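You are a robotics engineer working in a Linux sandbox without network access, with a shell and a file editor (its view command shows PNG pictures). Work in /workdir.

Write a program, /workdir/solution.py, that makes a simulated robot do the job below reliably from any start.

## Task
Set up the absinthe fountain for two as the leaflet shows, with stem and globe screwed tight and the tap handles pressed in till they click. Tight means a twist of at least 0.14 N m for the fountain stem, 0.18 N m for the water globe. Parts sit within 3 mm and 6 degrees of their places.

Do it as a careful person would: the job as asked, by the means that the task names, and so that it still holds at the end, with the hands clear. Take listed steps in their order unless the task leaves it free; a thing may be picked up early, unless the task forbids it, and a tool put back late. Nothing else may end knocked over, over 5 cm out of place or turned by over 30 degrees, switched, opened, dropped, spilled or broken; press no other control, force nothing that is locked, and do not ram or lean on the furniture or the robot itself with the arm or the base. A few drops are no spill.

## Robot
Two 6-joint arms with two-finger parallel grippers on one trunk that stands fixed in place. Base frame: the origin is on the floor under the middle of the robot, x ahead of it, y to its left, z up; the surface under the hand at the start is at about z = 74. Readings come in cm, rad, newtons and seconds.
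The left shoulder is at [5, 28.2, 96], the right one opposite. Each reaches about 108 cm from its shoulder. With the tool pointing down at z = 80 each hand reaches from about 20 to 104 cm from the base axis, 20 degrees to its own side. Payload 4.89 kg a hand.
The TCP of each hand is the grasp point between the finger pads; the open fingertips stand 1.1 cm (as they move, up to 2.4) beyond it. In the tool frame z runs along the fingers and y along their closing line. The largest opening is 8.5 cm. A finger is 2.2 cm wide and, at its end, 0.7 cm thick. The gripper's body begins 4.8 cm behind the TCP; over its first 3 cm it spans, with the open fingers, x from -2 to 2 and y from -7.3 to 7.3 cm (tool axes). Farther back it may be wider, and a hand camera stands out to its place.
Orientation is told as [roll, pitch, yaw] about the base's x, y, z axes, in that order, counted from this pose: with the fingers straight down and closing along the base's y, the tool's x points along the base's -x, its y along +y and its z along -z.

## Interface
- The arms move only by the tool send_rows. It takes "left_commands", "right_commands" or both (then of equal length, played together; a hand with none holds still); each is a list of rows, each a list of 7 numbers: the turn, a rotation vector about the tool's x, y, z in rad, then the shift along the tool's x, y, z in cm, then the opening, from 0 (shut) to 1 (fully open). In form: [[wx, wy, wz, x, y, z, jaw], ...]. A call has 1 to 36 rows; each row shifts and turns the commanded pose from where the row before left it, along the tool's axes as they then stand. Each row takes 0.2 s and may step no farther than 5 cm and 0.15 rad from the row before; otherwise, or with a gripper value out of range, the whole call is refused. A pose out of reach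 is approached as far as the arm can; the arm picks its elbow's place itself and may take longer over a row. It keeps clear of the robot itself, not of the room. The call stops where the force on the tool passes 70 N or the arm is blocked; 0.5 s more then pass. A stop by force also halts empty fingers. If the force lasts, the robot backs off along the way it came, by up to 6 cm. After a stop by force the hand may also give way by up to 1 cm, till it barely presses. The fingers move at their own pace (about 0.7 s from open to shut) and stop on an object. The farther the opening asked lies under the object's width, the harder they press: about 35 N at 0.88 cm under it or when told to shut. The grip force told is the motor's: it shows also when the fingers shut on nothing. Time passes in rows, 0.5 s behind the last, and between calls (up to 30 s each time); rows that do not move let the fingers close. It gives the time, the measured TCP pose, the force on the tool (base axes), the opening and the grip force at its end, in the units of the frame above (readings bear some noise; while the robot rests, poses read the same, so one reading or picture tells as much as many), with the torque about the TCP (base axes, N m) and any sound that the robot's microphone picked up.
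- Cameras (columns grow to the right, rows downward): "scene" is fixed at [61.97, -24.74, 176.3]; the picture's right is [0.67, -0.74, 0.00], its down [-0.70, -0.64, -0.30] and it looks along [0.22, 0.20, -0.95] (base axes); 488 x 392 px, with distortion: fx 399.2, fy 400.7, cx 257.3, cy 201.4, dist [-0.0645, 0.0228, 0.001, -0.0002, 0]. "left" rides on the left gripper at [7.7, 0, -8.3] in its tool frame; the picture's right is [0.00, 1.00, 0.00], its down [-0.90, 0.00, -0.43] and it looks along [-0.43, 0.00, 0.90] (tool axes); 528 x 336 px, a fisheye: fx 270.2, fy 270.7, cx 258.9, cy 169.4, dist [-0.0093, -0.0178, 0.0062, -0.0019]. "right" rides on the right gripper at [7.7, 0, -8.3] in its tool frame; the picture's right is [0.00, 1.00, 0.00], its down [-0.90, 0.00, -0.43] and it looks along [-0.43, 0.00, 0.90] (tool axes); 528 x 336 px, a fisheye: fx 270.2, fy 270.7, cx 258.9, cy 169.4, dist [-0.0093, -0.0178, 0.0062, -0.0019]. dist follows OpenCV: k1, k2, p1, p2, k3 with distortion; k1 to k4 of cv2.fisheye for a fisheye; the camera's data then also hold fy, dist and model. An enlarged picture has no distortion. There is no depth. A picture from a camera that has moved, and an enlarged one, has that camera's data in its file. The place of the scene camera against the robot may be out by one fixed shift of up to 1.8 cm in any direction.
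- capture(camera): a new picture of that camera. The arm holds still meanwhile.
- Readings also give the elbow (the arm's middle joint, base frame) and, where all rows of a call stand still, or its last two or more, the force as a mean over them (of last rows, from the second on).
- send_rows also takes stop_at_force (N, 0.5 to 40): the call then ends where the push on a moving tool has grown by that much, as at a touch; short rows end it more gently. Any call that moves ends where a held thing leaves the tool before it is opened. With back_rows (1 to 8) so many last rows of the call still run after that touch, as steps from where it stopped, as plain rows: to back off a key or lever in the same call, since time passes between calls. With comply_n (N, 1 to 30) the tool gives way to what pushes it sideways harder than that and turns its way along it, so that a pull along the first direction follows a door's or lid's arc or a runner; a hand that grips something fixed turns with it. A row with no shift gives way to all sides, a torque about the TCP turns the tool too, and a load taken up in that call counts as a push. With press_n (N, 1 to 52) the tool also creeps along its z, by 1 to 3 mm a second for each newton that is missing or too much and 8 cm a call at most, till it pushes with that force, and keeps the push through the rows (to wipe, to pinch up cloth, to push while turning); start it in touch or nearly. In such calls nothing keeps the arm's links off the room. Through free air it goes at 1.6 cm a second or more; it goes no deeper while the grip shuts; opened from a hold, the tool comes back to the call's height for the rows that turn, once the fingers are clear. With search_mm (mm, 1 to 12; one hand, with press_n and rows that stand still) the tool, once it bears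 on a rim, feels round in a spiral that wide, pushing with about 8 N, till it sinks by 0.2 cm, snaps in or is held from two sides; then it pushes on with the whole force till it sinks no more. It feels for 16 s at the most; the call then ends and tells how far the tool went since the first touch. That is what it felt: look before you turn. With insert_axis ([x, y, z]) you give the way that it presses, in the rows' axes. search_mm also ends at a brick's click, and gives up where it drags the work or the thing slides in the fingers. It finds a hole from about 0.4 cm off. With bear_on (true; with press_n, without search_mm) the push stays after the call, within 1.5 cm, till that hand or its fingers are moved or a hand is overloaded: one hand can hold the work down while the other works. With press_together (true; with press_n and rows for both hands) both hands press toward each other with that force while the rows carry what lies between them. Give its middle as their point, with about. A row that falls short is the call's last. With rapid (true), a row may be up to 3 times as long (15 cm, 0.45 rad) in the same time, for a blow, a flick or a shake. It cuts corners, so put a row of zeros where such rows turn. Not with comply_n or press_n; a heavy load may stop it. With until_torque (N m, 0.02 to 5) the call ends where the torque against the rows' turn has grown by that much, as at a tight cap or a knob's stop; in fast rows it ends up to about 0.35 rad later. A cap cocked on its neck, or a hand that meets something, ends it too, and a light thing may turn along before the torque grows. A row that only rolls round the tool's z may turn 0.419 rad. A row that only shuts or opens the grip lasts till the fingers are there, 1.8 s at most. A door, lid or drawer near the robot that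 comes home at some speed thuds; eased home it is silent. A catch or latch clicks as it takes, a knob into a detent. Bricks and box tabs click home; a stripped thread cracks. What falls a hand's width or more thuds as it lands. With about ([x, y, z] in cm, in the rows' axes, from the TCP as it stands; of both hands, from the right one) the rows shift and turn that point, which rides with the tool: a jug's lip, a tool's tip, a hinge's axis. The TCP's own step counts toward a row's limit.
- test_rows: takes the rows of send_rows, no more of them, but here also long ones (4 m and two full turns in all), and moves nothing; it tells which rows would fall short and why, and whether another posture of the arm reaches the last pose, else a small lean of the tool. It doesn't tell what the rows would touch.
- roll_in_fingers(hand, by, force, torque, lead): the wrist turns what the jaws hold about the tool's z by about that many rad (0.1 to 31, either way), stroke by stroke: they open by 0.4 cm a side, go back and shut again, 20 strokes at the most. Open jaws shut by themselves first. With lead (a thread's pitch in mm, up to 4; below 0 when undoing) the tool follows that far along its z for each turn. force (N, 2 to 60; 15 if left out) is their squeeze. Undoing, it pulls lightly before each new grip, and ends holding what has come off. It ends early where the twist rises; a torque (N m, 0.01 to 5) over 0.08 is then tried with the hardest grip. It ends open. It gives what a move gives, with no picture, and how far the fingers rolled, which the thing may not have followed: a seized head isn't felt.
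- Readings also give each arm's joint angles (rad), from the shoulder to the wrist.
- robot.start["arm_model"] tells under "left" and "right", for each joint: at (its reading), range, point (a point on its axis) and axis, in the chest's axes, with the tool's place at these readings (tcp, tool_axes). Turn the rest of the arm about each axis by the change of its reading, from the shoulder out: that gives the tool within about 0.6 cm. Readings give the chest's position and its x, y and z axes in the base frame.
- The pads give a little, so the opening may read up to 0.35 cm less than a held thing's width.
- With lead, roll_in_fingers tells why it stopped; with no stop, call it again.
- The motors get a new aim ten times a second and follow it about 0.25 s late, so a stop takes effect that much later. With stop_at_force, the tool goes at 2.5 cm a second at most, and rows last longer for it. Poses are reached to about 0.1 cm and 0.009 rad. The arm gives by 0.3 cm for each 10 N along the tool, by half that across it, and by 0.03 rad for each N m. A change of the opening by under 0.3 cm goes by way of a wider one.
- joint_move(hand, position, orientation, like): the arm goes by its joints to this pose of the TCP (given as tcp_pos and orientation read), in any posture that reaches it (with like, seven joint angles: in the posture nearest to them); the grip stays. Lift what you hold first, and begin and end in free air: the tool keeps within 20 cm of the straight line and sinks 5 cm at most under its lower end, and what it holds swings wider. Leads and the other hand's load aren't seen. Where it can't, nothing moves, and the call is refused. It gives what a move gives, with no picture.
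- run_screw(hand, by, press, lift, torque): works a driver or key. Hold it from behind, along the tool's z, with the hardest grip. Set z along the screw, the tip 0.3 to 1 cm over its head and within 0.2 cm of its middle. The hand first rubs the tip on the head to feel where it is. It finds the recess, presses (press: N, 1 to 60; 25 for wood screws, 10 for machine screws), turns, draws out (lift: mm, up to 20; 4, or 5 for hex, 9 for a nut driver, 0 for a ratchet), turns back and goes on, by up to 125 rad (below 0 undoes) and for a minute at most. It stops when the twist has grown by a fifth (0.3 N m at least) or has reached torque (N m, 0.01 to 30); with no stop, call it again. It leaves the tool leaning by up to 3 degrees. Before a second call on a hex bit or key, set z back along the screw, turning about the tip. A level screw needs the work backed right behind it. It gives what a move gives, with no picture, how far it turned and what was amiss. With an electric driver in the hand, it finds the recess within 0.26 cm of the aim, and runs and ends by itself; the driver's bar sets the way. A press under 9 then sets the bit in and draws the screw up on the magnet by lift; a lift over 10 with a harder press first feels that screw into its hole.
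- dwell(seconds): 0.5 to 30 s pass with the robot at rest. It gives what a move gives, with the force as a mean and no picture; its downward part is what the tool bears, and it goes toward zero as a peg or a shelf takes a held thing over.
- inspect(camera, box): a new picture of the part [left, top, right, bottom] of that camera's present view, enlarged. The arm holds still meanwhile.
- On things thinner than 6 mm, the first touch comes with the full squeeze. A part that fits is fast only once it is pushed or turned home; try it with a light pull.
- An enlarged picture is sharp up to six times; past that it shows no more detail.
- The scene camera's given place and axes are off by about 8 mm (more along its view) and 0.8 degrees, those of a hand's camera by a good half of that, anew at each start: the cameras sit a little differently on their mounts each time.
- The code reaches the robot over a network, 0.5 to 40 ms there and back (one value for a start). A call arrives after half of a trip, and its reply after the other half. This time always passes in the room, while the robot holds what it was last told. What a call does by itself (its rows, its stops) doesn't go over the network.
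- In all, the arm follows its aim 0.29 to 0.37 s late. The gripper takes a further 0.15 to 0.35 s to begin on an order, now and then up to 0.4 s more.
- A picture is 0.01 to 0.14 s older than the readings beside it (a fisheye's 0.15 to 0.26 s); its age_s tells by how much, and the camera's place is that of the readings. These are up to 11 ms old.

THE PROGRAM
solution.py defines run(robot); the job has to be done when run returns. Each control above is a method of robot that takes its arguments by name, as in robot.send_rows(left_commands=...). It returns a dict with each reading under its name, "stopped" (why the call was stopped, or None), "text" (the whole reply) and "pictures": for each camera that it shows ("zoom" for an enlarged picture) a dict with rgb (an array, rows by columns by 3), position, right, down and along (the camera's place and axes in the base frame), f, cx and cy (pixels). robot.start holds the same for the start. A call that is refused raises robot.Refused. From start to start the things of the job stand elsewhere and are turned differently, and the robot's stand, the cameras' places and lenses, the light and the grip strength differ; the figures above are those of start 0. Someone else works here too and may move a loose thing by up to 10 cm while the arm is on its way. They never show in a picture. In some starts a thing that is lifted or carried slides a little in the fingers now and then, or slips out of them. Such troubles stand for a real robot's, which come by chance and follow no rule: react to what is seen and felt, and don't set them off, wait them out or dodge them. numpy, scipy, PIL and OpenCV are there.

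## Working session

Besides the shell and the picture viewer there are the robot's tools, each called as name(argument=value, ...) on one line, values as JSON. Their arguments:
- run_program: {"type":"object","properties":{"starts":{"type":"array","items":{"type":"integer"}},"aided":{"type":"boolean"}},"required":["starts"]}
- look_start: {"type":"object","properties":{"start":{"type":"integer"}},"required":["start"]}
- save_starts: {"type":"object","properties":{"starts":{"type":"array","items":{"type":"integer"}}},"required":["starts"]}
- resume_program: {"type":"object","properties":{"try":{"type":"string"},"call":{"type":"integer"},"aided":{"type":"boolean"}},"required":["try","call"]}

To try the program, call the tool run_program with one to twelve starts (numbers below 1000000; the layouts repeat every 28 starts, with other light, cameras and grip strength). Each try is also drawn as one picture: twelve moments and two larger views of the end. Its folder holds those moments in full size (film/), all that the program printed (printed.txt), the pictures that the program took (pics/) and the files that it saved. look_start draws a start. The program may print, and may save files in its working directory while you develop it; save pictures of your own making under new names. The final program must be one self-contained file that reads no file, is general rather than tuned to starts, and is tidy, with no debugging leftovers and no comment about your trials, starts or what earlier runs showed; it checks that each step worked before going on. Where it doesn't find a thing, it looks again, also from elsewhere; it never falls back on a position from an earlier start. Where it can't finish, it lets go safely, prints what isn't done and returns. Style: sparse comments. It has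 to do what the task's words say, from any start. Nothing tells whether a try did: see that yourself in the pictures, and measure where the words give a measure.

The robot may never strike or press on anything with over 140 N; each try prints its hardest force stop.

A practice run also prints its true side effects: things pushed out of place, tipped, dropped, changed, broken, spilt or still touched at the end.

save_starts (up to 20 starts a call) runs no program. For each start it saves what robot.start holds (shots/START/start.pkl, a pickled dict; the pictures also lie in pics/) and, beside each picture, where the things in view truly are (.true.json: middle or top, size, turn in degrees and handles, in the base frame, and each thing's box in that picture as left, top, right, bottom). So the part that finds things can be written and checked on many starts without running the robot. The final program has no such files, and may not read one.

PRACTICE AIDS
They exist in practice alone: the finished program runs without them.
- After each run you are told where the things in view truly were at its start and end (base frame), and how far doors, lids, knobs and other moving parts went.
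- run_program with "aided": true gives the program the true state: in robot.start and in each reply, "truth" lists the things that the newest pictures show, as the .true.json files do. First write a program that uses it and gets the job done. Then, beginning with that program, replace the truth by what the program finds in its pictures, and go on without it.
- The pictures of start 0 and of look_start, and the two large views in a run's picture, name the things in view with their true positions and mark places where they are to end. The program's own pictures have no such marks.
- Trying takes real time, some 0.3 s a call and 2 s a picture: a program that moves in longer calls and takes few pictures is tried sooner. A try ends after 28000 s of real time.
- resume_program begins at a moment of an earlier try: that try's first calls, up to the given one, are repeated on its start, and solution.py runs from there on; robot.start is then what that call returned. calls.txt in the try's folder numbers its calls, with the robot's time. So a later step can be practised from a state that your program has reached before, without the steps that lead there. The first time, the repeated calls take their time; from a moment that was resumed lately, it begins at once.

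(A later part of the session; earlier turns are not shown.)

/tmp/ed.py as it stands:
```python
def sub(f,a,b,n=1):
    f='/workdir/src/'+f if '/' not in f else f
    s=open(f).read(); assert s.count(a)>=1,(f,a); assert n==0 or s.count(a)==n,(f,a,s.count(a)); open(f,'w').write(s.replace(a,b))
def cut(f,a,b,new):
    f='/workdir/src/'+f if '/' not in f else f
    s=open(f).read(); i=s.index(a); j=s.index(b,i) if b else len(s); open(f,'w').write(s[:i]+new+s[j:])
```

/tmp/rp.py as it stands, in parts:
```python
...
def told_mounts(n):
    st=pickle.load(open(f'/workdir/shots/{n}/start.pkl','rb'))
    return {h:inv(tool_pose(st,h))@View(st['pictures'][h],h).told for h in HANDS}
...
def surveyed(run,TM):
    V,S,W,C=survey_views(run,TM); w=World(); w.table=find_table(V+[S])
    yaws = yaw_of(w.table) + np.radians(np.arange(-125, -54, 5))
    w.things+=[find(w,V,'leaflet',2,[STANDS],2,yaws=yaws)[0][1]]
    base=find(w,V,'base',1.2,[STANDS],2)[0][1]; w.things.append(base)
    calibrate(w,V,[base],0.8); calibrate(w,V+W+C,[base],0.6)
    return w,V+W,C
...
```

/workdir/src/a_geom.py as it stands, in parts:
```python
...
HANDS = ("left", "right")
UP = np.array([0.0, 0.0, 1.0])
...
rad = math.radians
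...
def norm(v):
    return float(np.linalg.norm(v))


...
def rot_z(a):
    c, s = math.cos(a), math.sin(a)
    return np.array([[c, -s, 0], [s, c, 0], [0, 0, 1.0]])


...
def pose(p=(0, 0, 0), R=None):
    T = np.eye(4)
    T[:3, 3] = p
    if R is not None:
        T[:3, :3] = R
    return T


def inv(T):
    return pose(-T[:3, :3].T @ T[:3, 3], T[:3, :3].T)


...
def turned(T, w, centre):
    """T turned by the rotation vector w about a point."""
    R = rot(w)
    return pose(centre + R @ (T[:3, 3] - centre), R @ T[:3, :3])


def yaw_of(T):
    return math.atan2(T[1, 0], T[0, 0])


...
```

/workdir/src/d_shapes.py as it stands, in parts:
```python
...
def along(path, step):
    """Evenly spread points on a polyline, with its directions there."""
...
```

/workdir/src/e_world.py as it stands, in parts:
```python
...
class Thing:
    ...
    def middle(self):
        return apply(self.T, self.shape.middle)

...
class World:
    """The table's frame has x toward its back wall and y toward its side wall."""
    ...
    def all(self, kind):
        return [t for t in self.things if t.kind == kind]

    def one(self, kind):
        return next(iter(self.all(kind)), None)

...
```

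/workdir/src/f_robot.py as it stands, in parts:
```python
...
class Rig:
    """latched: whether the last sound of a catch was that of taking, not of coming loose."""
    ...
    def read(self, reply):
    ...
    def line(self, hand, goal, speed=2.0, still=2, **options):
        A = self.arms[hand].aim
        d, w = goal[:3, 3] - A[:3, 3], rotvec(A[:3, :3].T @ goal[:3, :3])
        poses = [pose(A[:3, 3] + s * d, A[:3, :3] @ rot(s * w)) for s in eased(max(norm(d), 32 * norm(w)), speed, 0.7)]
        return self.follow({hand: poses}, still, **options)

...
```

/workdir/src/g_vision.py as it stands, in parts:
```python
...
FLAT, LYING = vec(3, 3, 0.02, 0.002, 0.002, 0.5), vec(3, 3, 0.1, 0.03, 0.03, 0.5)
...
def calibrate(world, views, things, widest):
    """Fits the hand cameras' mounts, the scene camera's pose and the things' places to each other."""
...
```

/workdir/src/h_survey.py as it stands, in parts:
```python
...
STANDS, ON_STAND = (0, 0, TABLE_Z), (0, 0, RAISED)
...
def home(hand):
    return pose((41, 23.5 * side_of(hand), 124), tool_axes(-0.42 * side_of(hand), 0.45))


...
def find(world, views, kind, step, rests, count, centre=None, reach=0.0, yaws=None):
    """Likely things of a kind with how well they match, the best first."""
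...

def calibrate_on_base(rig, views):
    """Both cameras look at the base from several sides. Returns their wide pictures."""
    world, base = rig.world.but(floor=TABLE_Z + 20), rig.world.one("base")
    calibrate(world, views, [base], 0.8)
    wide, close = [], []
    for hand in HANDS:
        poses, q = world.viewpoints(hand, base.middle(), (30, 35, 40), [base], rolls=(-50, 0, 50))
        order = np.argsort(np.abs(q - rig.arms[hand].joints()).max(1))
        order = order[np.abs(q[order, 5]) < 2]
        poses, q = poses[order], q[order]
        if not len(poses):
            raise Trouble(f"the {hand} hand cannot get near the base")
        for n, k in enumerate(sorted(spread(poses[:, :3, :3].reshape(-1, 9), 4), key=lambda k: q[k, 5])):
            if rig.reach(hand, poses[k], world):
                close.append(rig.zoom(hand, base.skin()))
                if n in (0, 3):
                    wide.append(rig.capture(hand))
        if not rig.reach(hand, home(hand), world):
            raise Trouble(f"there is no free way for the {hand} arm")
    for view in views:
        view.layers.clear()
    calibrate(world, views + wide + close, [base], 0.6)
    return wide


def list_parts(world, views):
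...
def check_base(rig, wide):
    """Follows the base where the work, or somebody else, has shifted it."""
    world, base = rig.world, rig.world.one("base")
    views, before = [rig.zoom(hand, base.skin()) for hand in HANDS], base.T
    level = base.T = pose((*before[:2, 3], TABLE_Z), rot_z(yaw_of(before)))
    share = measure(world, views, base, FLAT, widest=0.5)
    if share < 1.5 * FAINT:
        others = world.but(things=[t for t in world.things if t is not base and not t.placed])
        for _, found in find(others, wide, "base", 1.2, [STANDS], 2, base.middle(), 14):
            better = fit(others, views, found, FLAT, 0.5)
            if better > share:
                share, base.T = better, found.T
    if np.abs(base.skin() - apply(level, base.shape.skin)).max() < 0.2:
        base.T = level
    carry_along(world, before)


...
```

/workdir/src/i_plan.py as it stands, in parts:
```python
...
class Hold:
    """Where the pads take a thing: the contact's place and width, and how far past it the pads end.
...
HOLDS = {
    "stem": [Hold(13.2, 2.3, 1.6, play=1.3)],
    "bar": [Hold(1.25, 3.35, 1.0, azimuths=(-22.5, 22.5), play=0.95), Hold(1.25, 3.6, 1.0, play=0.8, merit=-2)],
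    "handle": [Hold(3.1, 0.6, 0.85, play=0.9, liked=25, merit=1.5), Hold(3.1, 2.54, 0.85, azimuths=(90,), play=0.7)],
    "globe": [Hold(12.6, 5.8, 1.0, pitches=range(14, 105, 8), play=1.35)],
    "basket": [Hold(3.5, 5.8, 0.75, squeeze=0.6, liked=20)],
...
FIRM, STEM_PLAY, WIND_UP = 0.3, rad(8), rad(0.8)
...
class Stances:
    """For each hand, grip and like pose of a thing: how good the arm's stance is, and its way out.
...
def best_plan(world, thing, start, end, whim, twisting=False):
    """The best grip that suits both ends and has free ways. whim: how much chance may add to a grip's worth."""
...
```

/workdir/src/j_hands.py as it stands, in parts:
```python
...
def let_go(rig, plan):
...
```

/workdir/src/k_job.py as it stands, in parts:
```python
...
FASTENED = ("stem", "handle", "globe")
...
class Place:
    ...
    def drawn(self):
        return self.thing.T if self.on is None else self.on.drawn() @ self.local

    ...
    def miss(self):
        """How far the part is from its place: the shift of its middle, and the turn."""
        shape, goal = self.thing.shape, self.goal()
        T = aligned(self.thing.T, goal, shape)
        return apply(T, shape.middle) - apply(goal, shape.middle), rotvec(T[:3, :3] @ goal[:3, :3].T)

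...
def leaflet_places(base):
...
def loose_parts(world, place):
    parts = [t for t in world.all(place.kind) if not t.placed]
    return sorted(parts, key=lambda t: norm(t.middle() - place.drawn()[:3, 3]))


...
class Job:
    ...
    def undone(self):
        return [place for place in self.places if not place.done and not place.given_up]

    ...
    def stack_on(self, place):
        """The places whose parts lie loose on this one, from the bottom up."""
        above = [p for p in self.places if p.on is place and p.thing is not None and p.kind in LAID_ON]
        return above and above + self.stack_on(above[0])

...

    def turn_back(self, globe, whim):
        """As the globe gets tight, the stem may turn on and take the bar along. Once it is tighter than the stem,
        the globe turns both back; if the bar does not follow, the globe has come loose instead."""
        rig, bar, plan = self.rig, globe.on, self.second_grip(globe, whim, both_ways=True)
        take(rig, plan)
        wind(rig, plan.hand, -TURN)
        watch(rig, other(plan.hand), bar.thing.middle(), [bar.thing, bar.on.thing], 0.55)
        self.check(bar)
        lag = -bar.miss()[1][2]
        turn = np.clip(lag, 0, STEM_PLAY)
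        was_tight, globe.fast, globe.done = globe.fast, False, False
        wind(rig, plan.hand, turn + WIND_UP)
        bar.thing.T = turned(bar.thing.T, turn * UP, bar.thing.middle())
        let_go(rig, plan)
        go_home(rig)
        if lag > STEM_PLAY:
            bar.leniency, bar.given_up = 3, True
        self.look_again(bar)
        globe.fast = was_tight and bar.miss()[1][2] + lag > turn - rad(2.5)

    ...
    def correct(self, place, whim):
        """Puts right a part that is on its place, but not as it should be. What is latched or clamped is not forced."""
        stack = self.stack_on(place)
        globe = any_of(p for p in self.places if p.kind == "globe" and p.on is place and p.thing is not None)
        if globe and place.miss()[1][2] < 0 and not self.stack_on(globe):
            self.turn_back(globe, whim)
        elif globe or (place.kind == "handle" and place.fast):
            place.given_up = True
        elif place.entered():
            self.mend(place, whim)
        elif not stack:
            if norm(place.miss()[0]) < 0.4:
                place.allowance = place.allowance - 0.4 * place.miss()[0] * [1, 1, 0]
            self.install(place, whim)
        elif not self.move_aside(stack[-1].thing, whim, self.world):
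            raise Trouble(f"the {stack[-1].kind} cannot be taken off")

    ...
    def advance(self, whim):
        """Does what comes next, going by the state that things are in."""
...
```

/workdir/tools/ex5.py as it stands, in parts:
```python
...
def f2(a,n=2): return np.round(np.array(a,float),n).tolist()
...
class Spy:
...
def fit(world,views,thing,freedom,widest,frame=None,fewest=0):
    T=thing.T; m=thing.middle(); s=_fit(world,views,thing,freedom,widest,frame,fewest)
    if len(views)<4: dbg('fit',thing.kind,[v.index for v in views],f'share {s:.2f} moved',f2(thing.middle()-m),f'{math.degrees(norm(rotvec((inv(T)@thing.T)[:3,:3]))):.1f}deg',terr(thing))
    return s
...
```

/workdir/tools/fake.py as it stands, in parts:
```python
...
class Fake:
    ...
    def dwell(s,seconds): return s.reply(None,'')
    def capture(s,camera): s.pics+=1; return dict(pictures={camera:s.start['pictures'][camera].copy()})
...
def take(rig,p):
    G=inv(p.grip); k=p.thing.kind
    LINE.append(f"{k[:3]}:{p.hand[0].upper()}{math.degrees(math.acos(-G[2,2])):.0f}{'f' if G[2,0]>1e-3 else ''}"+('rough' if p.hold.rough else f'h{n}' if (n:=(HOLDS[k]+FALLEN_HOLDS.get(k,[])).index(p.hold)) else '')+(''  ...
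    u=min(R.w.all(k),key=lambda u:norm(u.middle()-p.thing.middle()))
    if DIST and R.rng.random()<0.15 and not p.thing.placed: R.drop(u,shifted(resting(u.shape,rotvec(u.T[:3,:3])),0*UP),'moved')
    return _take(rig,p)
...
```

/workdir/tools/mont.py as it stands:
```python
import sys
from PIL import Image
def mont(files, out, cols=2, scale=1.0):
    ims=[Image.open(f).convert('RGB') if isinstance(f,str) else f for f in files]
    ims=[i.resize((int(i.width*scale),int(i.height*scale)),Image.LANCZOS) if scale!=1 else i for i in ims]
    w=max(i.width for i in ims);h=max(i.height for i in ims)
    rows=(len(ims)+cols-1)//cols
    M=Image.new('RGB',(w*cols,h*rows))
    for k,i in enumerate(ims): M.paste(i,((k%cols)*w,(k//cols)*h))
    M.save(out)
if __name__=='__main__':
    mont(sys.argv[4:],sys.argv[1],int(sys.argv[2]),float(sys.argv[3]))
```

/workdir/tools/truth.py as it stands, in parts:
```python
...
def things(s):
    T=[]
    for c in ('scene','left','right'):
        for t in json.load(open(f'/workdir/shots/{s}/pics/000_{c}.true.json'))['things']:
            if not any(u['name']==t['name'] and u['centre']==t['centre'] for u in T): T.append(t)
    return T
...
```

View /workdir/view/m45.png

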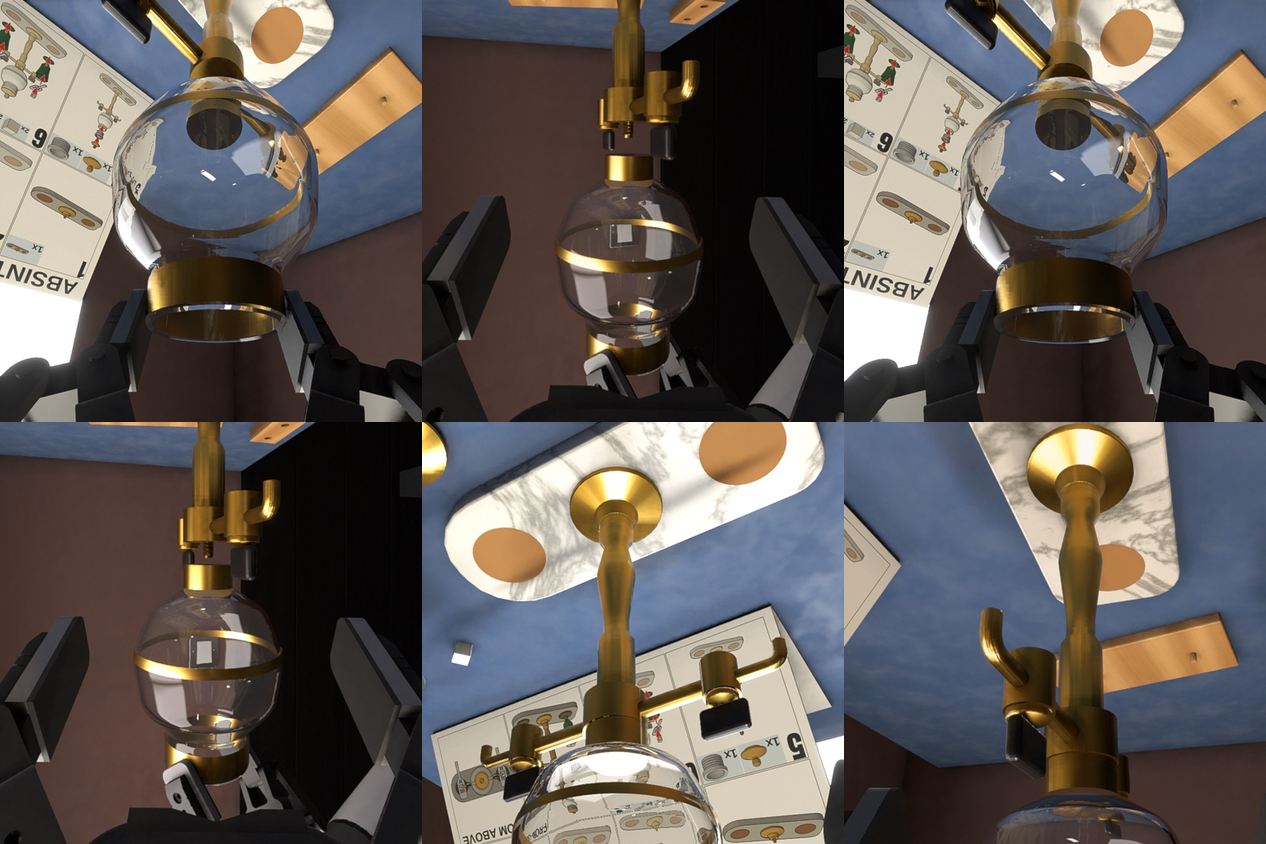

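```bash
cd /workdir; cat tools/mk.sh; cat tools/ex7.py; cat tools/dev.py; sed -n 62,198p src/i_plan.py; sed -n 105,116p src/a_geom.py
```

```text
#!/bin/bash
cd /workdir; cat src/*.py tools/ex5.py $1 > solution.py; python3 -m py_compile solution.py && wc -l solution.py

TWIST['stem']=(0.14,0.235)
traced('wind'); traced('turn_back',Job)
_nudge=nudge
def nudge(rig,hand,axis,turn):
    r=_nudge(rig,hand,axis,turn)
    if TAG[0]=='wind':
        t=rig.robot.capture(camera='scene').get('truth',[])
        dbg('NUDGE',f2(math.degrees(turn),1),f2(r),{u['name'].split()[-1]: u['yaw'] for u in t if u['name'].split()[-1] in ('base','stem','crossbar','globe')})
    return r
import pickle,sys,glob,json
from PIL import Image,ImageDraw
sys.path.insert(0,'/workdir/tools')
from mont import mont
for _f in sorted(glob.glob('/workdir/src/*.py')): exec(compile(open(_f).read(),_f,'exec'))
np.set_printoptions(precision=3,suppress=True,linewidth=160)
def loadlog(run):
    L=pickle.load(open(f'/workdir/runs/{run}/log.pkl','rb'))
    return [View(e['pic'],e['cam'],e['tool']) for e in L]
def rectify(v,origin,ex,ey,xr,yr,res,grid=1.0):
    xs=np.arange(xr[0],xr[1],res); ys=np.arange(yr[1],yr[0],-res)
    P=np.array(origin)+xs[None,:,None]*np.array(ex)+ys[:,None,None]*np.array(ey)
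    uv=v.project(P).astype(np.float32)
    im=Image.fromarray(cv2.remap(v.rgb,uv[...,0],uv[...,1],cv2.INTER_CUBIC))
    d=ImageDraw.Draw(im,'RGBA')
    if grid:
        for x in np.arange(math.ceil(xr[0]/grid)*grid,xr[1],grid):
            px=(x-xr[0])/res; d.line([px,0,px,im.height],fill=(255,0,255,70)); d.text((px+2,2),f'{x:g}',fill=(255,0,0))
        for y in np.arange(math.ceil(yr[0]/grid)*grid,yr[1],grid):
            py=(yr[1]-y)/res; d.line([0,py,im.width,py],fill=(255,0,255,70)); d.text((2,py-10),f'{y:g}',fill=(255,0,0))
    return im
def side(v,foot,xr,yr,res,grid=0.5):
    d=np.array(foot)-v.T[:3,3]; d[2]=0; d=unit(d)
    return rectify(v,foot,np.cross(d,UP),UP,xr,yr,res,grid)
import time
KIND={'fountain base':'base','fountain stem':'stem','tap crossbar':'bar','tap handle':'handle','water globe':'globe','ice basket':'basket','fountain lid':'lid','absinthe glass':'glass','slotted spoon':'spoon','sugar cube':'sugar','peg board':'board','drying block':'drying block','spoon rest':'spoon rest','leaflet':'leaflet'}
def overlay(world,v,things=None,scale=1,flip=True,crop=None):
    im=Image.fromarray(v.rgb).resize((int(v.size[0]*scale),int(v.size[1]*scale)),Image.BICUBIC); d=ImageDraw.Draw(im)
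    for t in (world.things if things is None else things):
        P,_=outline(world,v,t)
        for u in (v.project(apply(t.T,P))+0.5)*scale: d.rectangle([u[0]-.5,u[1]-.5,u[0]+.5,u[1]+.5],fill=(255,0,255))
    if crop is not None:
        uv=(v.project(apply(crop.T,crop.shape.skin))+.5)*scale; c=(uv.min(0)+uv.max(0))/2; h=0.62*np.ptp(uv,axis=0).max()
        im=im.crop([*(c-h),*(c+h)]).resize((400,400),Image.BICUBIC)
    return im.rotate(180) if flip and v.T[2,1]>0 else im
def err(s,t):
    from truth import things
    c=[u for u in things(s) if KIND[u['name']]==t.kind]
    if not c: return None
    u=min(c,key=lambda u:norm(u['centre']-t.middle()))
    dy=math.degrees(wrap(yaw_of(t.T)-rad(u['yaw']),2*math.pi/t.shape.turns)) if t.shape.turns else 0
    return np.r_[t.middle()-u['centre'],dy]
def loadpk(run):
    V=[]
    with open(glob.glob(f'/workdir/runs/{run}/log.pk')[0],'rb') as f:
        while True:
            try: e=pickle.load(f)
            except EOFError: break
            v=View(e['pic'],e['cam'],e['tool']); v.opening,v.others,v.T,v.e=e['opening'],[np.r_[o[0],o[1]][None] if isinstance(o,tuple) else o for o in e['others']],e['T'],e; V.append(v)
    return V
def world_of(v):
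    w=World(); w.table=v.e['table']; w.things=[Thing(k,T) for k,T in v.e['things']]; return w
def plain(v,tag=''):
    im=Image.fromarray(v.rgb); im=im.rotate(180) if v.T[2,1]>0 else im
    ImageDraw.Draw(im).text((3,3),str(tag),fill=(255,0,255)); return im
def entry(run,call):
    with open(f'/workdir/runs/{run}/log.pk','rb') as f:
        while True:
            e=pickle.load(f)
            if e['call']>=call: return e
def world_at(run,call):
    e=entry(run,call); w=World(); w.table=e['table']; w.things=[Thing(k,T) for k,T in e['things']]
    for h,a in w.arms.items(): a.T=a.aim=home(h)
    return w
def why(w,hand,T,opening,near,skip=()):
    q=joints_for(hand,T); Tt,arm=arm_at(hand,q); b=gripper_balls(opening)
    P=np.vstack([apply(T,b[:,:3]),arm[0]]); r=np.r_[b[:,3]+np.where(np.arange(len(b))<PAD_BALLS,.05,.2),ARM_RADII+1]; out=[]
    for t in w.things:
        if t in skip: continue
        d=t.distance(P,r+3)-r
        if t in near: d=d*np.where(np.arange(len(d))<PAD_BALLS,20,2)
        out.append((round(float(d.min()),1),t.kind,int(d.argmin())))
    d=(P[:,2]-74-r)*np.where(np.arange(len(r))<PAD_BALLS,20,2); out.append((round(float(d.min()),1),'table',int(d.argmin())))
    out.append((round(float(w.slack(hand,q,opening,skip,near=near)[0]),1),'~all',-1))
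    return min(out)
def explain(w,t,T=None,rise=LIFT):
    T=t.T if T is None else T; S=Stances(w,t,T,rise); old,t.T=t.T,T; near=w.touching(t); print(t.kind,t.middle().round(1),'axis',T[:3,2].round(2),'ok',np.isfinite(S.score).sum((1,2)))
    for hand in HANDS:
        line=''
        for gi,(hold,G,_) in enumerate(S.grips):
            q=joints_for(hand,S.tools[gi]); ks=np.flatnonzero(joint_room(q)>0.12)
            if len(ks): r=max((why(w,hand,S.tools[gi,j],hold.open,near),j) for j in ks); line+=f" {math.degrees(math.acos(-G[2,2])):.0f}{'f' if G[2,0]>1e-3 else ''}:{r[0][1]}{r[0][2]}={r[0][0]}"
        print('  ',hand,line)
    t.T=old; return S
def pics(run,idx):
    out={}
    with open(f'/workdir/runs/{run}/log.pk','rb') as f:
        for i in range(max(idx)+1):
            e=pickle.load(f)
            if i in idx:
                v=View(e['pic'],e['cam'],e['tool']); v.opening,v.others,v.T,v.e=e['opening'],e['others'],e['T'],e; out[i]=v
    return [out[i] for i in idx]
def sheet(ims,cols,out):
    w,h=max(i.width for i in ims),max(i.height for i in ims); im=Image.new('RGB',(w*cols,h*math.ceil(len(ims)/cols)))
    for k,i in enumerate(ims): im.paste(i,((k%cols)*w,(k//cols)*h))
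    im.save(f'/workdir/view/{out}.png')

def grips_on(thing):
    holds = HOLDS[thing.kind] + (FALLEN_HOLDS.get(thing.kind, []) if thing.lies() else [])
    return [grip for hold in holds for grip in hold.grips]


def rough_holds(thing, whim):
    """Holds from above across a part, however it lies; the narrowest and most central ones first."""
    skin, azimuths = thing.skin(), np.radians(np.arange(0, 180, 1.5))
    centre, across = skin.mean(0), arm_plane(azimuths)[1]
    spans = across @ (skin - centre).T
    widths, rng = np.ptp(spans, axis=1), np.random.default_rng(round(100 * whim))
    ways = itertools.product(np.roll(range(len(widths)), -widths.argmin())[::10], (0, 0.27, -0.27))
    for k, aside in sorted(ways, key=lambda way: widths[way[0]] + 8 * abs(way[1]) + whim * rng.normal()):
        frame = inv(thing.T) @ pose(centre + across[k] * (spans[k].max() - widths[k] / 2), rot_z(azimuths[k]))
        reach = min(centre[2] - skin[:, 2].min() - 0.15, 1.3)
        if widths[k] < 6.5 and reach > 0.4:
            yield Hold(0, widths[k], reach + fingertip(widths[k]) - fingertip(0.7 * widths[k]),
                       aside * thing.shape.radius, (0, 180), range(5, 76, 10), play=0.5, rough=True, frame=frame)


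def lift_of(thing):
    """A long thing that lies sags between the pads, and is lifted higher."""
    return 7.0 if thing.lies() and thing.kind in TWIST else LIFT


def alike(T, shape):
    """The poses in which the shape looks as it does at T."""
    count = shape.turns or 24
    return np.array([T @ pose(R=rot_z(2 * math.pi * k / count)) for k in range(count)])


def aligned(T, reference, shape):
    """Of the poses that look like T, the one nearest the reference."""
    a = yaw_of(inv(T) @ reference)
    return T @ pose(R=rot_z(a - wrap(a, 2 * math.pi / shape.turns) if shape.turns else a))


def room_along(world, hand, poses, ways, opening, near, skip=()):
    """The slack at five points of straight ways that start at the poses; negative where the arm cannot follow."""
    T = np.repeat(poses[:, None], 5, 1)
    T[..., :3, 3] += np.reshape(ways, (-1, 1, 3)) * vec(0, 0.15, 0.35, 0.6, 1)[:, None]
    q = joints_for(hand, T).reshape(len(poses), 5, 6)
    free = (joint_room(q).min(1) > 0.02 + 0.15 * world.margin) & (np.abs(np.diff(q, axis=1)).max((1, 2)) < 0.5)
    room = np.full((len(poses), 5), -99.0)
    for k in np.array_split(np.flatnonzero(free), 1 + free.sum() // 60) if free.any() else ():
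        room[k] = world.slack(hand, q[k].reshape(-1, 6), opening, skip, near=near).reshape(-1, 5)
    return room


def ways_out(world, hand, tools, opening, near):
    """For tool poses at a thing: the best way to draw the open fingers off it, and the slack on that way."""
    back, each = -tools[:, :3, 2], np.arange(len(tools))
    ways = 7 * unit([back, back + UP, back * [1, 1, 0] + 0.25 * UP])
    rooms = np.array([room_along(world, hand, tools, way, opening, near) for way in ways])
    best = (rooms[..., 1:].min(-1) + vec(0.1, 0, 0)[:, None]).argmax(0)
    return ways[best, each], rooms[best, each].min(-1)


class Stances:
    """For each hand, grip and like pose of a thing: how good the arm's stance is, and its way out.
    start: where given, only the hands and grips count that can take the thing from those stances."""

    def __init__(self, world, thing, T, rise, grips=None, start=None):
        self.grips = start.grips if start else grips or grips_on(thing)
        self.merits = np.array([[merit] for _, _, merit in self.grips])
        self.poses, self.rise = alike(T, thing.shape), rise
        self.tools = np.array([self.poses @ G for _, G, _ in self.grips])
        self.score = np.full((2, *self.tools.shape[:2]), -np.inf)
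        self.way_out = np.zeros((*self.score.shape, 3))
        actual, thing.T = thing.T, T
        near, holds = world.touching(thing), dict.fromkeys(hold for hold, _, _ in self.grips)
        for (h, hand), hold in itertools.product(enumerate(HANDS), holds):
            q = joints_for(hand, self.tools).reshape(*self.tools.shape[:2], 6)
            usable = joint_room(q) > 0.04 + 0.2 * world.margin
            if start:
                usable &= np.isfinite(start.score[h]).any(-1, keepdims=True)
            g, k = np.nonzero(usable & np.array([[grip[0] is hold] for grip in self.grips]))
            held = room_along(world, hand, self.tools[g, k], rise * UP, hold.width, near, [thing]).min(1)
            g, k, held = (a[held > world.margin] for a in (g, k, held))
            self.way_out[h, g, k], room = ways_out(world, hand, self.tools[g, k], hold.open, near)
            room = np.minimum(held, room)
            ease = np.minimum(room, 2) + 2 * np.minimum(joint_room(q[g, k]), 0.55)
            self.score[h, g, k] = np.where(room > world.margin, ease, -np.inf)
        thing.T = actual

    def any(self):
        return np.isfinite(self.score).any()

    def arcs(self):
        """For a round thing: over how many turns, clockwise from each, the grip stays good."""
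        good = np.isfinite(self.score)
        return np.cumprod([np.roll(good, n, -1) for n in range(1, 10)], 0).sum(0) * good

    def worth(self, twisting):
        worth, arcs = self.score + self.merits, self.arcs()
        return np.where((arcs >= 3) & (self.merits > -2), worth + 0.45 * arcs, -np.inf) if twisting else worth

    def rule_out(self, h, g, k):
        """Drops a stance and those close to it."""
        self.score[h, np.einsum("gkij,ij->gk", self.tools[..., :3, :3], self.tools[g, k, :3, :3]) > 2.8] = -np.inf


class Plan:
    """One grip (the thing's pose in the tool frame) from the thing's pose at the start to a goal."""

    def __init__(self, thing, start, end, h, g, j, k):
        self.thing, self.hand, self.hold, self.grip = thing, HANDS[h], start.grips[g][0], inv(start.grips[g][1])
        self.start, self.goal, self.way_in, self.final = start.poses[j], end.poses[k], start.way_out[h, g, j], False


def any_of(plans):
    return next(filter(None, plans), None)


def best_plan(world, thing, start, end, whim, twisting=False):
    """The best grip that suits both ends and has free ways. whim: how much chance may add to a grip's worth."""
    luck = whim * np.random.default_rng(round(100 * whim)).normal(size=(*start.score.shape[:2], 1))
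    for _ in range(8):
        total = end.worth(twisting) + luck + (0 if end is start else start.score.max(-1, keepdims=True))
        if not np.isfinite(total.max()):
            break
        h, g, k = np.unravel_index(total.argmax(), total.shape)
        j = k if end is start else start.score[h, g].argmax()
        plan = Plan(thing, start, end, h, g, j, k)
        hand, grasp, load = plan.hand, start.tools[g, j], apply(plan.grip, thing.shape.skin)
        lifted, arrival = shifted(grasp, start.rise * UP), shifted(end.tools[g, k], end.rise * UP)
        if world.route(hand, world.arms[hand].T, shifted(grasp, plan.way_in), plan.hold.open) is None:
            start.rule_out(h, g, j)
        elif end is not start and world.route(hand, lifted, arrival, plan.hold.width, load, [thing]) is None:
            end.rule_out(h, g, k)
        else:
            return plan
    return None


def free_spots(world, thing, count):


def heading(a):
    return vec(math.cos(a), math.sin(a), 0)


def tool_axes(azimuth, pitch, roll=0.0):
    """Fingers lean from straight down toward the azimuth by pitch; at roll 0 the camera trails below."""
    return rot_z(azimuth) @ rot([0, -pitch, 0]) @ TOOL_DOWN @ rot_z(roll)


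def between(A, B, step, turn):
```

```bash
cd /workdir; export OMP_NUM_THREADS=1; python - <<'E'
exec(open('/tmp/ed.py').read())
sub('h_survey.py','''def calibrate_on_base(rig, views):''','''def tell_ends(world, views, base):
    """Only close pictures show which way round the base stands: its ends differ in their corners alone."""
    fits = []
    for T in (base.T, base.T @ pose(R=rot_z(math.pi))):
        base.T = T
        fits.append((fit(world, views, base, FLAT, 0.1), base.T))
    base.T = max(fits, key=lambda f: f[0])[1]


def calibrate_on_base(rig, views):''')
sub('h_survey.py','''    calibrate(world, views + wide + close, [base], 0.6)
''','''    calibrate(world, views + wide + close, [base], 0.6)
    tell_ends(world, close, base)
    calibrate(world, views + wide + close, [base], 0.15)
''')
sub('h_survey.py','''        for _, found in find(others, wide, "base", 1.2, [STANDS], 2, base.middle(), 14):''','''        yaws = yaw_of(before) + np.radians(np.arange(-80, 81, 5))
        for _, found in find(others, wide, "base", 1.2, [STANDS], 2, base.middle(), 14, yaws):''')
E
cat > /tmp/w45.py <<'E'
exec(open('/tmp/rp.py').read())
run='028_start45'; w,V,C=surveyed(run,told_mounts(45)); list_parts(w,V)
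P=leaflet_places(w.one('base'))
for p in P[:5]:
    t=loose_parts(w,p)[0]; t.T=p.drawn(); t.placed=True
S=dict(table=w.table.tolist(),mounts={h:a.mount.tolist() for h,a in w.arms.items()},things=[(t.kind,t.T.tolist(),t.placed) for t in w.things])
open('/tmp/w45.txt','w').write('STATE='+repr(S)+'\n')
E
timeout 300 python /tmp/w45.py; cat tools/ex5.py
```

```text
import pickle, time, json, traceback, os
def f2(a,n=2): return np.round(np.array(a,float),n).tolist()
TAG=['']; NPIC=[0]; VERB=[1]
KIND={'fountain base':'base','fountain stem':'stem','tap crossbar':'bar','tap handle':'handle','water globe':'globe','ice basket':'basket','fountain lid':'lid','absinthe glass':'glass','slotted spoon':'spoon','sugar cube':'sugar','peg board':'board','drying block':'drying block','spoon rest':'spoon rest','leaflet':'leaflet'}
DBG=open('dbg.txt','w',buffering=1); SPY=[]
def dbg(*a): print(f'[{SPY[0].n} {SPY[0].t:.0f}s]',*a,file=DBG)
T00=time.time()
class Spy:
    def __init__(s,robot): s.robot=robot; s.start=robot.start; s.truth=robot.start.get('truth',[]); s.n=0; s.t=0; s.Refused=robot.Refused; SPY[:]=[s]
    def __getattr__(s,name):
        f=getattr(s.robot,name)
        def call(**kw):
            r=f(**kw); s.n+=1; s.t=r.get('time',s.t)
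            if 'truth' in r and name in('capture','inspect'): s.truth=r['truth']
            if name not in('capture','inspect'):
                hands=[h for h in HANDS if h+'_commands' in kw] or [kw.get('hand','left')]; h=hands[0]
                opts={k:(f2(v) if isinstance(v,list) else v) for k,v in kw.items() if 'commands' not in k}
                extra=[l for l in r['text'].split('\n') if l and not l.startswith(('left','right','time','chest','truth','- ','Truth'))]
                dbg('  .',h[0],len(kw.get(h+'_commands',[])),opts or '',f2(r[h+'_tcp_pos']),'F',f2(r.get(h+'_mean force',r[h+'_ft_force']),1),'T',f2(r[h+'_ft_torque']),'w',r[h+'_gripper_width'],r[h+'_gripper_force'],r['stopped'] or '',' '.join(extra)[:260])
            return r
        return call
_view=Rig.view
def _logview(rig,camera,picture):
    v=_view(rig,camera,picture)
    if picture is not rig.robot.start['pictures'][camera]:
        pic={k:x for k,x in picture.items()}
        with open('log.pk','ab') as f:
            pickle.dump(dict(tag=TAG[0],cam=camera,pic=pic,tool=v.tool,opening=v.opening,others=v.others,truth=rig.robot.truth,T=v.T,call=rig.robot.n,
                table=rig.world.table,things=[(t.kind,t.T) for t in rig.world.things]),f)
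        v.index=NPIC[0]; NPIC[0]+=1
    return v
Rig.view=_logview
def terr(t):
    c=[u for u in SPY[0].truth if KIND.get(u['name'])==t.kind]
    if not c: return ''
    u=min(c,key=lambda u:norm(u['centre']-t.middle()))
    dy=math.degrees(wrap(yaw_of(t.T)-rad(u['yaw']),2*math.pi/t.shape.turns)) if t.shape.turns else 0
    return f"err {f2(t.middle()-u['centre'])} yaw {dy:.0f} tilt {math.degrees(tilt_of(t.T)):.1f}/{u['tilt']}"
_fit=fit
def fit(world,views,thing,freedom,widest,frame=None,fewest=0):
    T=thing.T; m=thing.middle(); s=_fit(world,views,thing,freedom,widest,frame,fewest)
    if len(views)<4: dbg('fit',thing.kind,[v.index for v in views],f'share {s:.2f} moved',f2(thing.middle()-m),f'{math.degrees(norm(rotvec((inv(T)@thing.T)[:3,:3]))):.1f}deg',terr(thing))
    return s
def traced(name,owner=None):
    f=globals()[name] if owner is None else getattr(owner,name)
    def g(*a,**k):
        P=[x for x in a if isinstance(x,Plan)]
        if P and name=='take':
            p=P[0]; G=inv(p.grip); dbg('PLAN',p.thing.kind,p.hand,f'pitch {math.degrees(math.acos(-G[2,2])):.0f}','flip' if G[2,0]>1e-3 else '','hold',f'rough{p.hold.width:.1f}' if p.hold.rough else (HOLDS[p.thing.kind]+FALLEN_HOLDS.get(p.thing.kind,[])).index(p.hold),p.final,'at',f2(p.thing.middle(),1),f'wall {time.time()-T00:.0f} cpu {time.process_time():.0f}')
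        else: dbg('>',name)
        TAG[0]=name
        r=f(*a,**k)
        if name in('bed','watch','screw','free_arc'): dbg('<',name,r if isinstance(r,bool) else f2(r,3))
        if name=='tighten': dbg('< twists',f2(a[4]))
        if name=='doubt': dbg('< DOUBT',a[1].kind,f2(a[1].middle(),1),terr(a[1]))
        if name=='check': dbg('< CHECK',a[1].kind,'seen',r,'done',a[1].done,'miss',f2(a[1].miss()[0]),f2(np.degrees(a[1].miss()[1]),1))
        if name=='survey':
            for t in a[0].world.things: dbg('   found',t.kind,f2(t.middle(),1),terr(t))
            dbg('   missing',a[0].world.missing)
        return r
    if owner is None: globals()[name]=g
    else: setattr(owner,name,g)
for _n in ('take','put','set_down','screw','press','watch','let_go','survey','bed','tighten','free_arc','put_aside','best_turn','search','check_base','measure_load'): traced(_n)
for _n in ('check','look_again','mend','review','doubt'): traced(_n,Job)
_advance=Job.advance; BAD=collections.Counter(); LIMIT=[5,2600]
def advance(job,whim):
    place=job.undone()[0]
    if job.rig.robot.t>LIMIT[1]:
        dbg('TIME CAP'); print('time cap; undone',[p.kind for p in job.undone()]); job.places=[p for p in job.places if p.done]; return
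    if BAD[place]>=LIMIT[0]:
        gone=[place]
        for p in job.places:
            if p.on in gone and not p.done and not (p.on.thing is not None and p.on.thing.placed): gone.append(p)
        print('dropped',[p.kind for p in gone]); dbg('DROPPED',[p.kind for p in gone])
        for p in gone:
            if p.thing is not None and p.thing.placed: p.done=True
            else: job.places.remove(p)
        job.world.missing.clear()
        return
    try: _advance(job,whim)
    except (Trouble,job.rig.robot.Refused) as e:
        BAD[place]+=1; dbg('TROUBLE',place.kind,e)
        if isinstance(e,Missing): BAD[place]=99; raise Trouble(str(e))
        raise
    except Exception as e:
        BAD[place]+=1; dbg('BUG',traceback.format_exc()); raise Trouble(f'BUG {e!r}')
Job.advance=advance
_run=run
def run(robot): _run(Spy(robot))
_search=search
def search(rig,kind,last):
    t=_search(rig,kind,last); dbg('< FOUND',kind,f2(t.middle(),1),terr(t)); return t
```

```bash
cd /workdir; export OMP_NUM_THREADS=1; { cat /tmp/w45.txt; cat <<'E'
SPOUT=Hold(1.1, 0.72, 0.8, x=9.4, azimuths=(0, 180), play=0.8)
def made():
    w=World(); w.table=np.array(STATE['table'])
    for h in HANDS: w.arms[h].mount=np.array(STATE['mounts'][h])
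    for k,T,p in STATE['things']:
        t=Thing(k,np.array(T)); t.placed=p; w.things.append(t)
    return w
def yaws(rig):
    t=rig.robot.capture(camera='scene').get('truth',[])
    return {u['name'].split()[-1]+str(k): (u['yaw'],u['centre']) if 'handle' in u['name'] else u['yaw'] for k,u in enumerate(t) if u['name'].split()[-1] in ('base','stem','crossbar','globe','handle')}
def run(robot):
    robot=Spy(robot); w=made(); robot.start=dict(robot.dwell(seconds=0.5))
    robot.start['pictures']={h:robot.capture(camera=h)['pictures'][h] for h in HANDS}
    rig=Rig(robot,w); bar=w.one('bar'); bar.T=turned(bar.T,rad(3)*UP,bar.middle())
    print(yaws(rig))
    S=Stances(w,bar,bar.T,0.0,SPOUT.grips); plan=best_plan(w,bar,S,S,0); HOLDS['bar'].append(SPOUT)
    take(rig,plan); arm=rig.arms[plan.hand]; axis=w.one('stem').middle()
    print('held',f2(arm.force),arm.width,yaws(rig))
    for d in [-0.6]*9+[0.6]*4:
        s=rig.line(plan.hand,turned(arm.aim,rad(d)*UP,axis),0.3,still=3)
        print(d,s,f2(arm.T[:3,3]),f2(arm.force),f2(arm.torque),yaws(rig))
        if norm(arm.force[:2])>6: break
    let_go(rig,plan); print(yaws(rig))
E
} > tools/ex8.py; bash tools/mk.sh tools/ex8.py; cat > /tmp/t8.py <<'E'
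exec(open('/workdir/tools/dev.py').read()); exec(open('/workdir/tools/ex8.py').read())
w=made()
for h,a in w.arms.items(): a.T=a.aim=home(h)
bar=w.one('bar'); S=Stances(w,bar,bar.T,0.0,SPOUT.grips); print(np.isfinite(S.score).sum((1,2))); p=best_plan(w,bar,S,S,0); print(p.hand,p.start@inv(p.grip),bar.middle())
S=Stances(w,bar,bar.T,0.0); print(np.isfinite(S.score).sum((1,2)))
E
timeout 100 python /tmp/t8.py
```

```text
2629 solution.py
[13 13]
left [[-0.005  1.     0.004 82.961]
 [ 0.789  0.006 -0.615 13.202]
 [-0.615 -0.    -0.789 95.979]
 [ 0.     0.     0.     1.   ]] [83.026  2.994 94.179]
[0 0]
```

resume_program(try="028_start45", call=396, aided=true)

```text
start 45: the program ran to its end; ended at 961 s after 40 calls; force stops 0; side effects: none; picture: runs/030_start45/film.png
truly, at the start (base frame, cm): fountain base middle [83.0, 3.0, 76.6], turned -90.0 degrees; tap crossbar middle [66.3, 9.8, 75.1], turned -51.0 degrees; ice basket middle [62.6, -5.2, 75.9], turned 125.0 degrees; fountain lid middle [72.2, -7.8, 76.0], turned -8.0 degrees; absinthe glass middle [92.2, -28.3, 79.3], turned 18.0 degrees; slotted spoon middle [65.8, -23.9, 75.3], turned -101.0 degrees; sugar cube middle [91.3, -19.1, 74.8], turned 128.0 degrees; absinthe glass middle [82.8, -23.6, 79.3], turned -50.0 degrees; slotted spoon middle [72.5, -25.1, 75.3], turned -101.0 degrees; sugar cube middle [92.3, 0.0, 74.8], turned -136.0 degrees; fountain stem middle [77.1, 29.4, 84.3], turned 11.0 degrees; tap handle middle [66.9, 47.3, 75.9], turned -166.0 degrees; tap handle middle [74.3, 40.7, 75.9], turned 162.0 degrees; water globe middle [102.9, 28.1, 79.0], turned 97.0 degrees; spoon rest middle [69.1, -24.8, 74.6], turned -101.0 degrees; drying block middle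 [63.8, 31.0, 75.0], turned -90.0 degrees
truly, at the end (base frame, cm): fountain base middle [83.0, 3.0, 76.6], turned -91.0 degrees; tap crossbar middle [83.0, 2.9, 94.1], turned -90.0 degrees; ice basket middle [62.6, -5.2, 75.9], turned 125.0 degrees; fountain lid middle [72.2, -7.8, 76.0], turned -8.0 degrees; absinthe glass middle [92.2, -28.3, 79.3], turned 18.0 degrees; slotted spoon middle [65.8, -23.9, 75.3], turned -101.0 degrees; sugar cube middle [91.3, -19.1, 74.8], turned 128.0 degrees; absinthe glass middle [82.8, -23.6, 79.3], turned -50.0 degrees; slotted spoon middle [72.5, -25.1, 75.3], turned -101.0 degrees; sugar cube middle [63.0, 3.0, 74.8], turned 90.0 degrees; fountain stem middle [83.0, 3.0, 87.2], turned 26.0 degrees; tap handle middle [82.9, 9.3, 95.5], turned 90.0 degrees; tap handle middle [83.0, -3.5, 95.5], turned -89.0 degrees; water globe middle [83.0, 3.0, 102.0], turned 134.0 degrees; peg board middle [83.4, 30.7, 75.1], turned -79.0 degrees; drying block middle [63.8, 31.0, 75.0], turned -90.0 degrees
ssbar1': -88.0, 'stem10': 28.0, 'handle11': (92.0, [82.7, 9.3, 95.5]), 'handle12': (-88.0, [83.1, -3.5, 95.5]), 'globe13': 136.0}
-0.6 None [82.72, 13.05, 95.99] [-2.18, 1.69, 0.35] [0.04, 0.04, -0.02] {'base0': -90.0, 'crossbar1': -89.0, 'stem10': 27.0, 'handle11': (91.0, [82.8, 9.3, 95.5]), 'handle12': (-89.0, [83.1, -3.5, 95.5]), 'globe13': 135.0}
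-0.6 None [82.8, 13.06, 95.99] [-2.39, 0.72, -0.06] [-0.04, 0.04, -0.05] {'base0': -90.0, 'crossbar1': -89.0, 'stem10': 26.0, 'handle11': (90.0, [82.8, 9.3, 95.5]), 'handle12': (-89.0, [83.0, -3.5, 95.5]), 'globe13': 134.0}
-0.6 None [82.95, 13.06, 96.0] [-3.56, 1.94, 0.05] [0.05, 0.01, -0.11] {'base0': -90.0, 'crossbar1': -90.0, 'stem10': 26.0, 'handle11': (90.0, [82.9, 9.3, 95.5]), 'handle12': (-90.0, [82.9, -3.5, 95.5]), 'globe13': 133.0}
-0.6 None [83.0, 13.07, 96.0] [-2.22, -0.23, 0.22] [-0.05, 0.15, 0.05] {'base0': -90.0, 'crossbar1': -90.0, 'stem10': 25.0, 'handle11': (89.0, [83.0, 9.3, 95.5]), 'handle12': (-90.0, [82.9, -3.5, 95.5]), 'globe13': 133.0}
-0.6 None [83.04, 13.05, 96.0] [-4.49, -0.01, -0.09] [0.03, 0.1, 0.12] {'base0': -90.0, 'crossbar1': -91.0, 'stem10': 25.0, 'handle11': (89.0, [83.0, 9.3, 95.5]), 'handle12': (-90.0, [82.9, -3.5, 95.5]), 'globe13': 133.0}
-0.6 None [83.16, 13.06, 95.99] [-4.51, -0.01, -0.04] [-0.01, 0.17, 0.09] {'base0': -91.0, 'crossbar1': -91.0, 'stem10': 25.0, 'handle11': (89.0, [83.1, 9.3, 95.5]), 'handle12': (-91.0, [82.9, -3.5, 95.5]), 'globe13': 133.0}
0.6 None [83.15, 13.05, 95.99] [-1.87, 1.9, 0.34] [0.03, 0.02, 0.02] {'base0': -91.0, 'crossbar1': -91.0, 'stem10': 25.0, 'handle11': (89.0, [83.1, 9.3, 95.5]), 'handle12': (-91.0, [82.9, -3.5, 95.5]), 'globe13': 133.0}
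0.6 None [83.09, 13.04, 95.99] [1.92, 1.19, 0.03] [0.03, 0.0, -0.04] {'base0': -91.0, 'crossbar1': -91.0, 'stem10': 25.0, 'handle11': (89.0, [83.0, 9.3, 95.5]), 'handle12': (-91.0, [82.9, -3.5, 95.5]), 'globe13': 133.0}
0.6 None [82.99, 13.05, 96.0] [1.41, 1.67, -0.24] [0.02, 0.0, -0.04] {'base0': -91.0, 'crossbar1': -90.0, 'stem10': 26.0, 'handle11': (90.0, [83.0, 9.3, 95.5]), 'handle12': (-90.0, [82.9, -3.5, 95.5]), 'globe13': 133.0}
0.6 None [82.94, 13.05, 96.01] [2.06, 1.52, 0.22] [0.0, -0.02, -0.07] {'base0': -91.0, 'crossbar1': -90.0, 'stem10': 26.0, 'handle11': (90.0, [82.9, 9.3, 95.5]), 'handle12': (-90.0, [83.0, -3.5, 95.5]), 'globe13': 134.0}
{'base0': -91.0, 'crossbar1': -90.0, 'stem10': 26.0, 'handle11': (90.0, [82.9, 9.3, 95.5]), 'handle12': (-89.0, [83.0, -3.5, 95.5]), 'globe13': 134.0}
```

```bash
cd /workdir; export OMP_NUM_THREADS=1; cut -c1-150 runs/030_start45/printed.txt | head -8; python - <<'E'
exec(open('/tmp/ed.py').read())
sub('k_job.py','''    def turn_back(self, globe, whim):
        """As the globe gets tight, the stem may turn on and take the bar along. Once it is tighter than the stem,
        the globe turns both back; if the bar does not follow, the globe has come loose instead."""''','''    def square_bar(self, globe, whim):
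        """A tight globe clamps the bar to the stem and turns both. It is wound on till they stop, then back as far
        as the bar has gone past its place; if the bar does not follow, the globe has come loose instead."""''')
sub('k_job.py','''        if lag > STEM_PLAY:
''','''        if not -STEM_PLAY / 2 < lag < STEM_PLAY:
''')
sub('k_job.py','''        if globe and place.miss()[1][2] < 0 and not self.stack_on(globe):
            self.turn_back(globe, whim)''','''        if globe and not self.stack_on(globe):
            self.square_bar(globe, whim)''')
E
sed -i 's/turn_back/square_bar/' tools/ex7.py; grep -n turn_back -r src tools
{ sed -n '1,/^def run/p' tools/ex8.py; cat <<'E'
    robot=Spy(robot); w=made(); robot.start=dict(robot.dwell(seconds=0.5))
    robot.start['pictures']={h:robot.capture(camera=h)['pictures'][h] for h in HANDS}
    job=Job(robot); job.world=w; job.rig=rig=Rig(robot,w); job.places=leaflet_places(w.one('base'))
    for p in job.places[:5]:
        p.thing=min(w.all(p.kind),key=lambda t:norm(t.T[:3,3]-p.drawn()[:3,3])); p.done=True; p.fast=p.kind in FASTENED
    bar=job.places[1]; bar.done=False; bar.leniency=1; print(yaws(rig))
    for _ in range(3):
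        if job.undone()[0].kind in ('bar','globe'):
            job.advance(0); print(yaws(rig),[(p.done,p.fast,p.given_up) for p in job.places[:5]],np.degrees(bar.miss()[1]))
E
sed 1,2d tools/ex7.py; } > tools/ex9.py; bash tools/mk.sh tools/ex9.py; tail -14 tools/ex9.py
```

```text
{'base0': -90.0, 'crossbar1': -87.0, 'stem10': 29.0, 'handle11': (93.0, [82.6, 9.3, 95.5]), 'handle12': (-87.0, [83.3, -3.5, 95.5]), 'globe13': 137.0}
held [0.06, 0.39, -0.05] 0.69 {'base0': -90.0, 'crossbar1': -87.0, 'stem10': 29.0, 'handle11': (93.0, [82.6, 9.3, 95.5]), 'handle12': (-87.0, [83.2, -
-0.6 None [82.43, 13.06, 95.99] [-2.04, -0.28, 0.43] [0.04, 0.07, -0.05] {'base0': -90.0, 'crossbar1': -87.0, 'stem10': 28.0, 'handle11': (93.0, [82.6
-0.6 None [82.51, 13.06, 95.98] [-1.53, -0.31, -0.07] [0.01, 0.01, 0.0] {'base0': -90.0, 'crossbar1': -88.0, 'stem10': 28.0, 'handle11': (92.0, [82.7,
-0.6 None [82.58, 13.05, 96.01] [-2.21, -0.52, 0.45] [0.0, 0.05, -0.03] {'base0': -90.0, 'crossbar1': -88.0, 'stem10': 28.0, 'handle11': (92.0, [82.7,
-0.6 None [82.72, 13.05, 95.99] [-2.18, 1.69, 0.35] [0.04, 0.04, -0.02] {'base0': -90.0, 'crossbar1': -89.0, 'stem10': 27.0, 'handle11': (91.0, [82.8,
-0.6 None [82.8, 13.06, 95.99] [-2.39, 0.72, -0.06] [-0.04, 0.04, -0.05] {'base0': -90.0, 'crossbar1': -89.0, 'stem10': 26.0, 'handle11': (90.0, [82.8
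-0.6 None [82.95, 13.06, 96.0] [-3.56, 1.94, 0.05] [0.05, 0.01, -0.11] {'base0': -90.0, 'crossbar1': -90.0, 'stem10': 26.0, 'handle11': (90.0, [82.9, 
2634 solution.py
    for p in job.places[:5]:
        p.thing=min(w.all(p.kind),key=lambda t:norm(t.T[:3,3]-p.drawn()[:3,3])); p.done=True; p.fast=p.kind in FASTENED
    bar=job.places[1]; bar.done=False; bar.leniency=1; print(yaws(rig))
    for _ in range(3):
        if job.undone()[0].kind in ('bar','globe'):
            job.advance(0); print(yaws(rig),[(p.done,p.fast,p.given_up) for p in job.places[:5]],np.degrees(bar.miss()[1]))
traced('wind'); traced('square_bar',Job)
_nudge=nudge
def nudge(rig,hand,axis,turn):
    r=_nudge(rig,hand,axis,turn)
    if TAG[0]=='wind':
        t=rig.robot.capture(camera='scene').get('truth',[])
        dbg('NUDGE',f2(math.degrees(turn),1),f2(r),{u['name'].split()[-1]: u['yaw'] for u in t if u['name'].split()[-1] in ('base','stem','crossbar','globe')})
    return r
```

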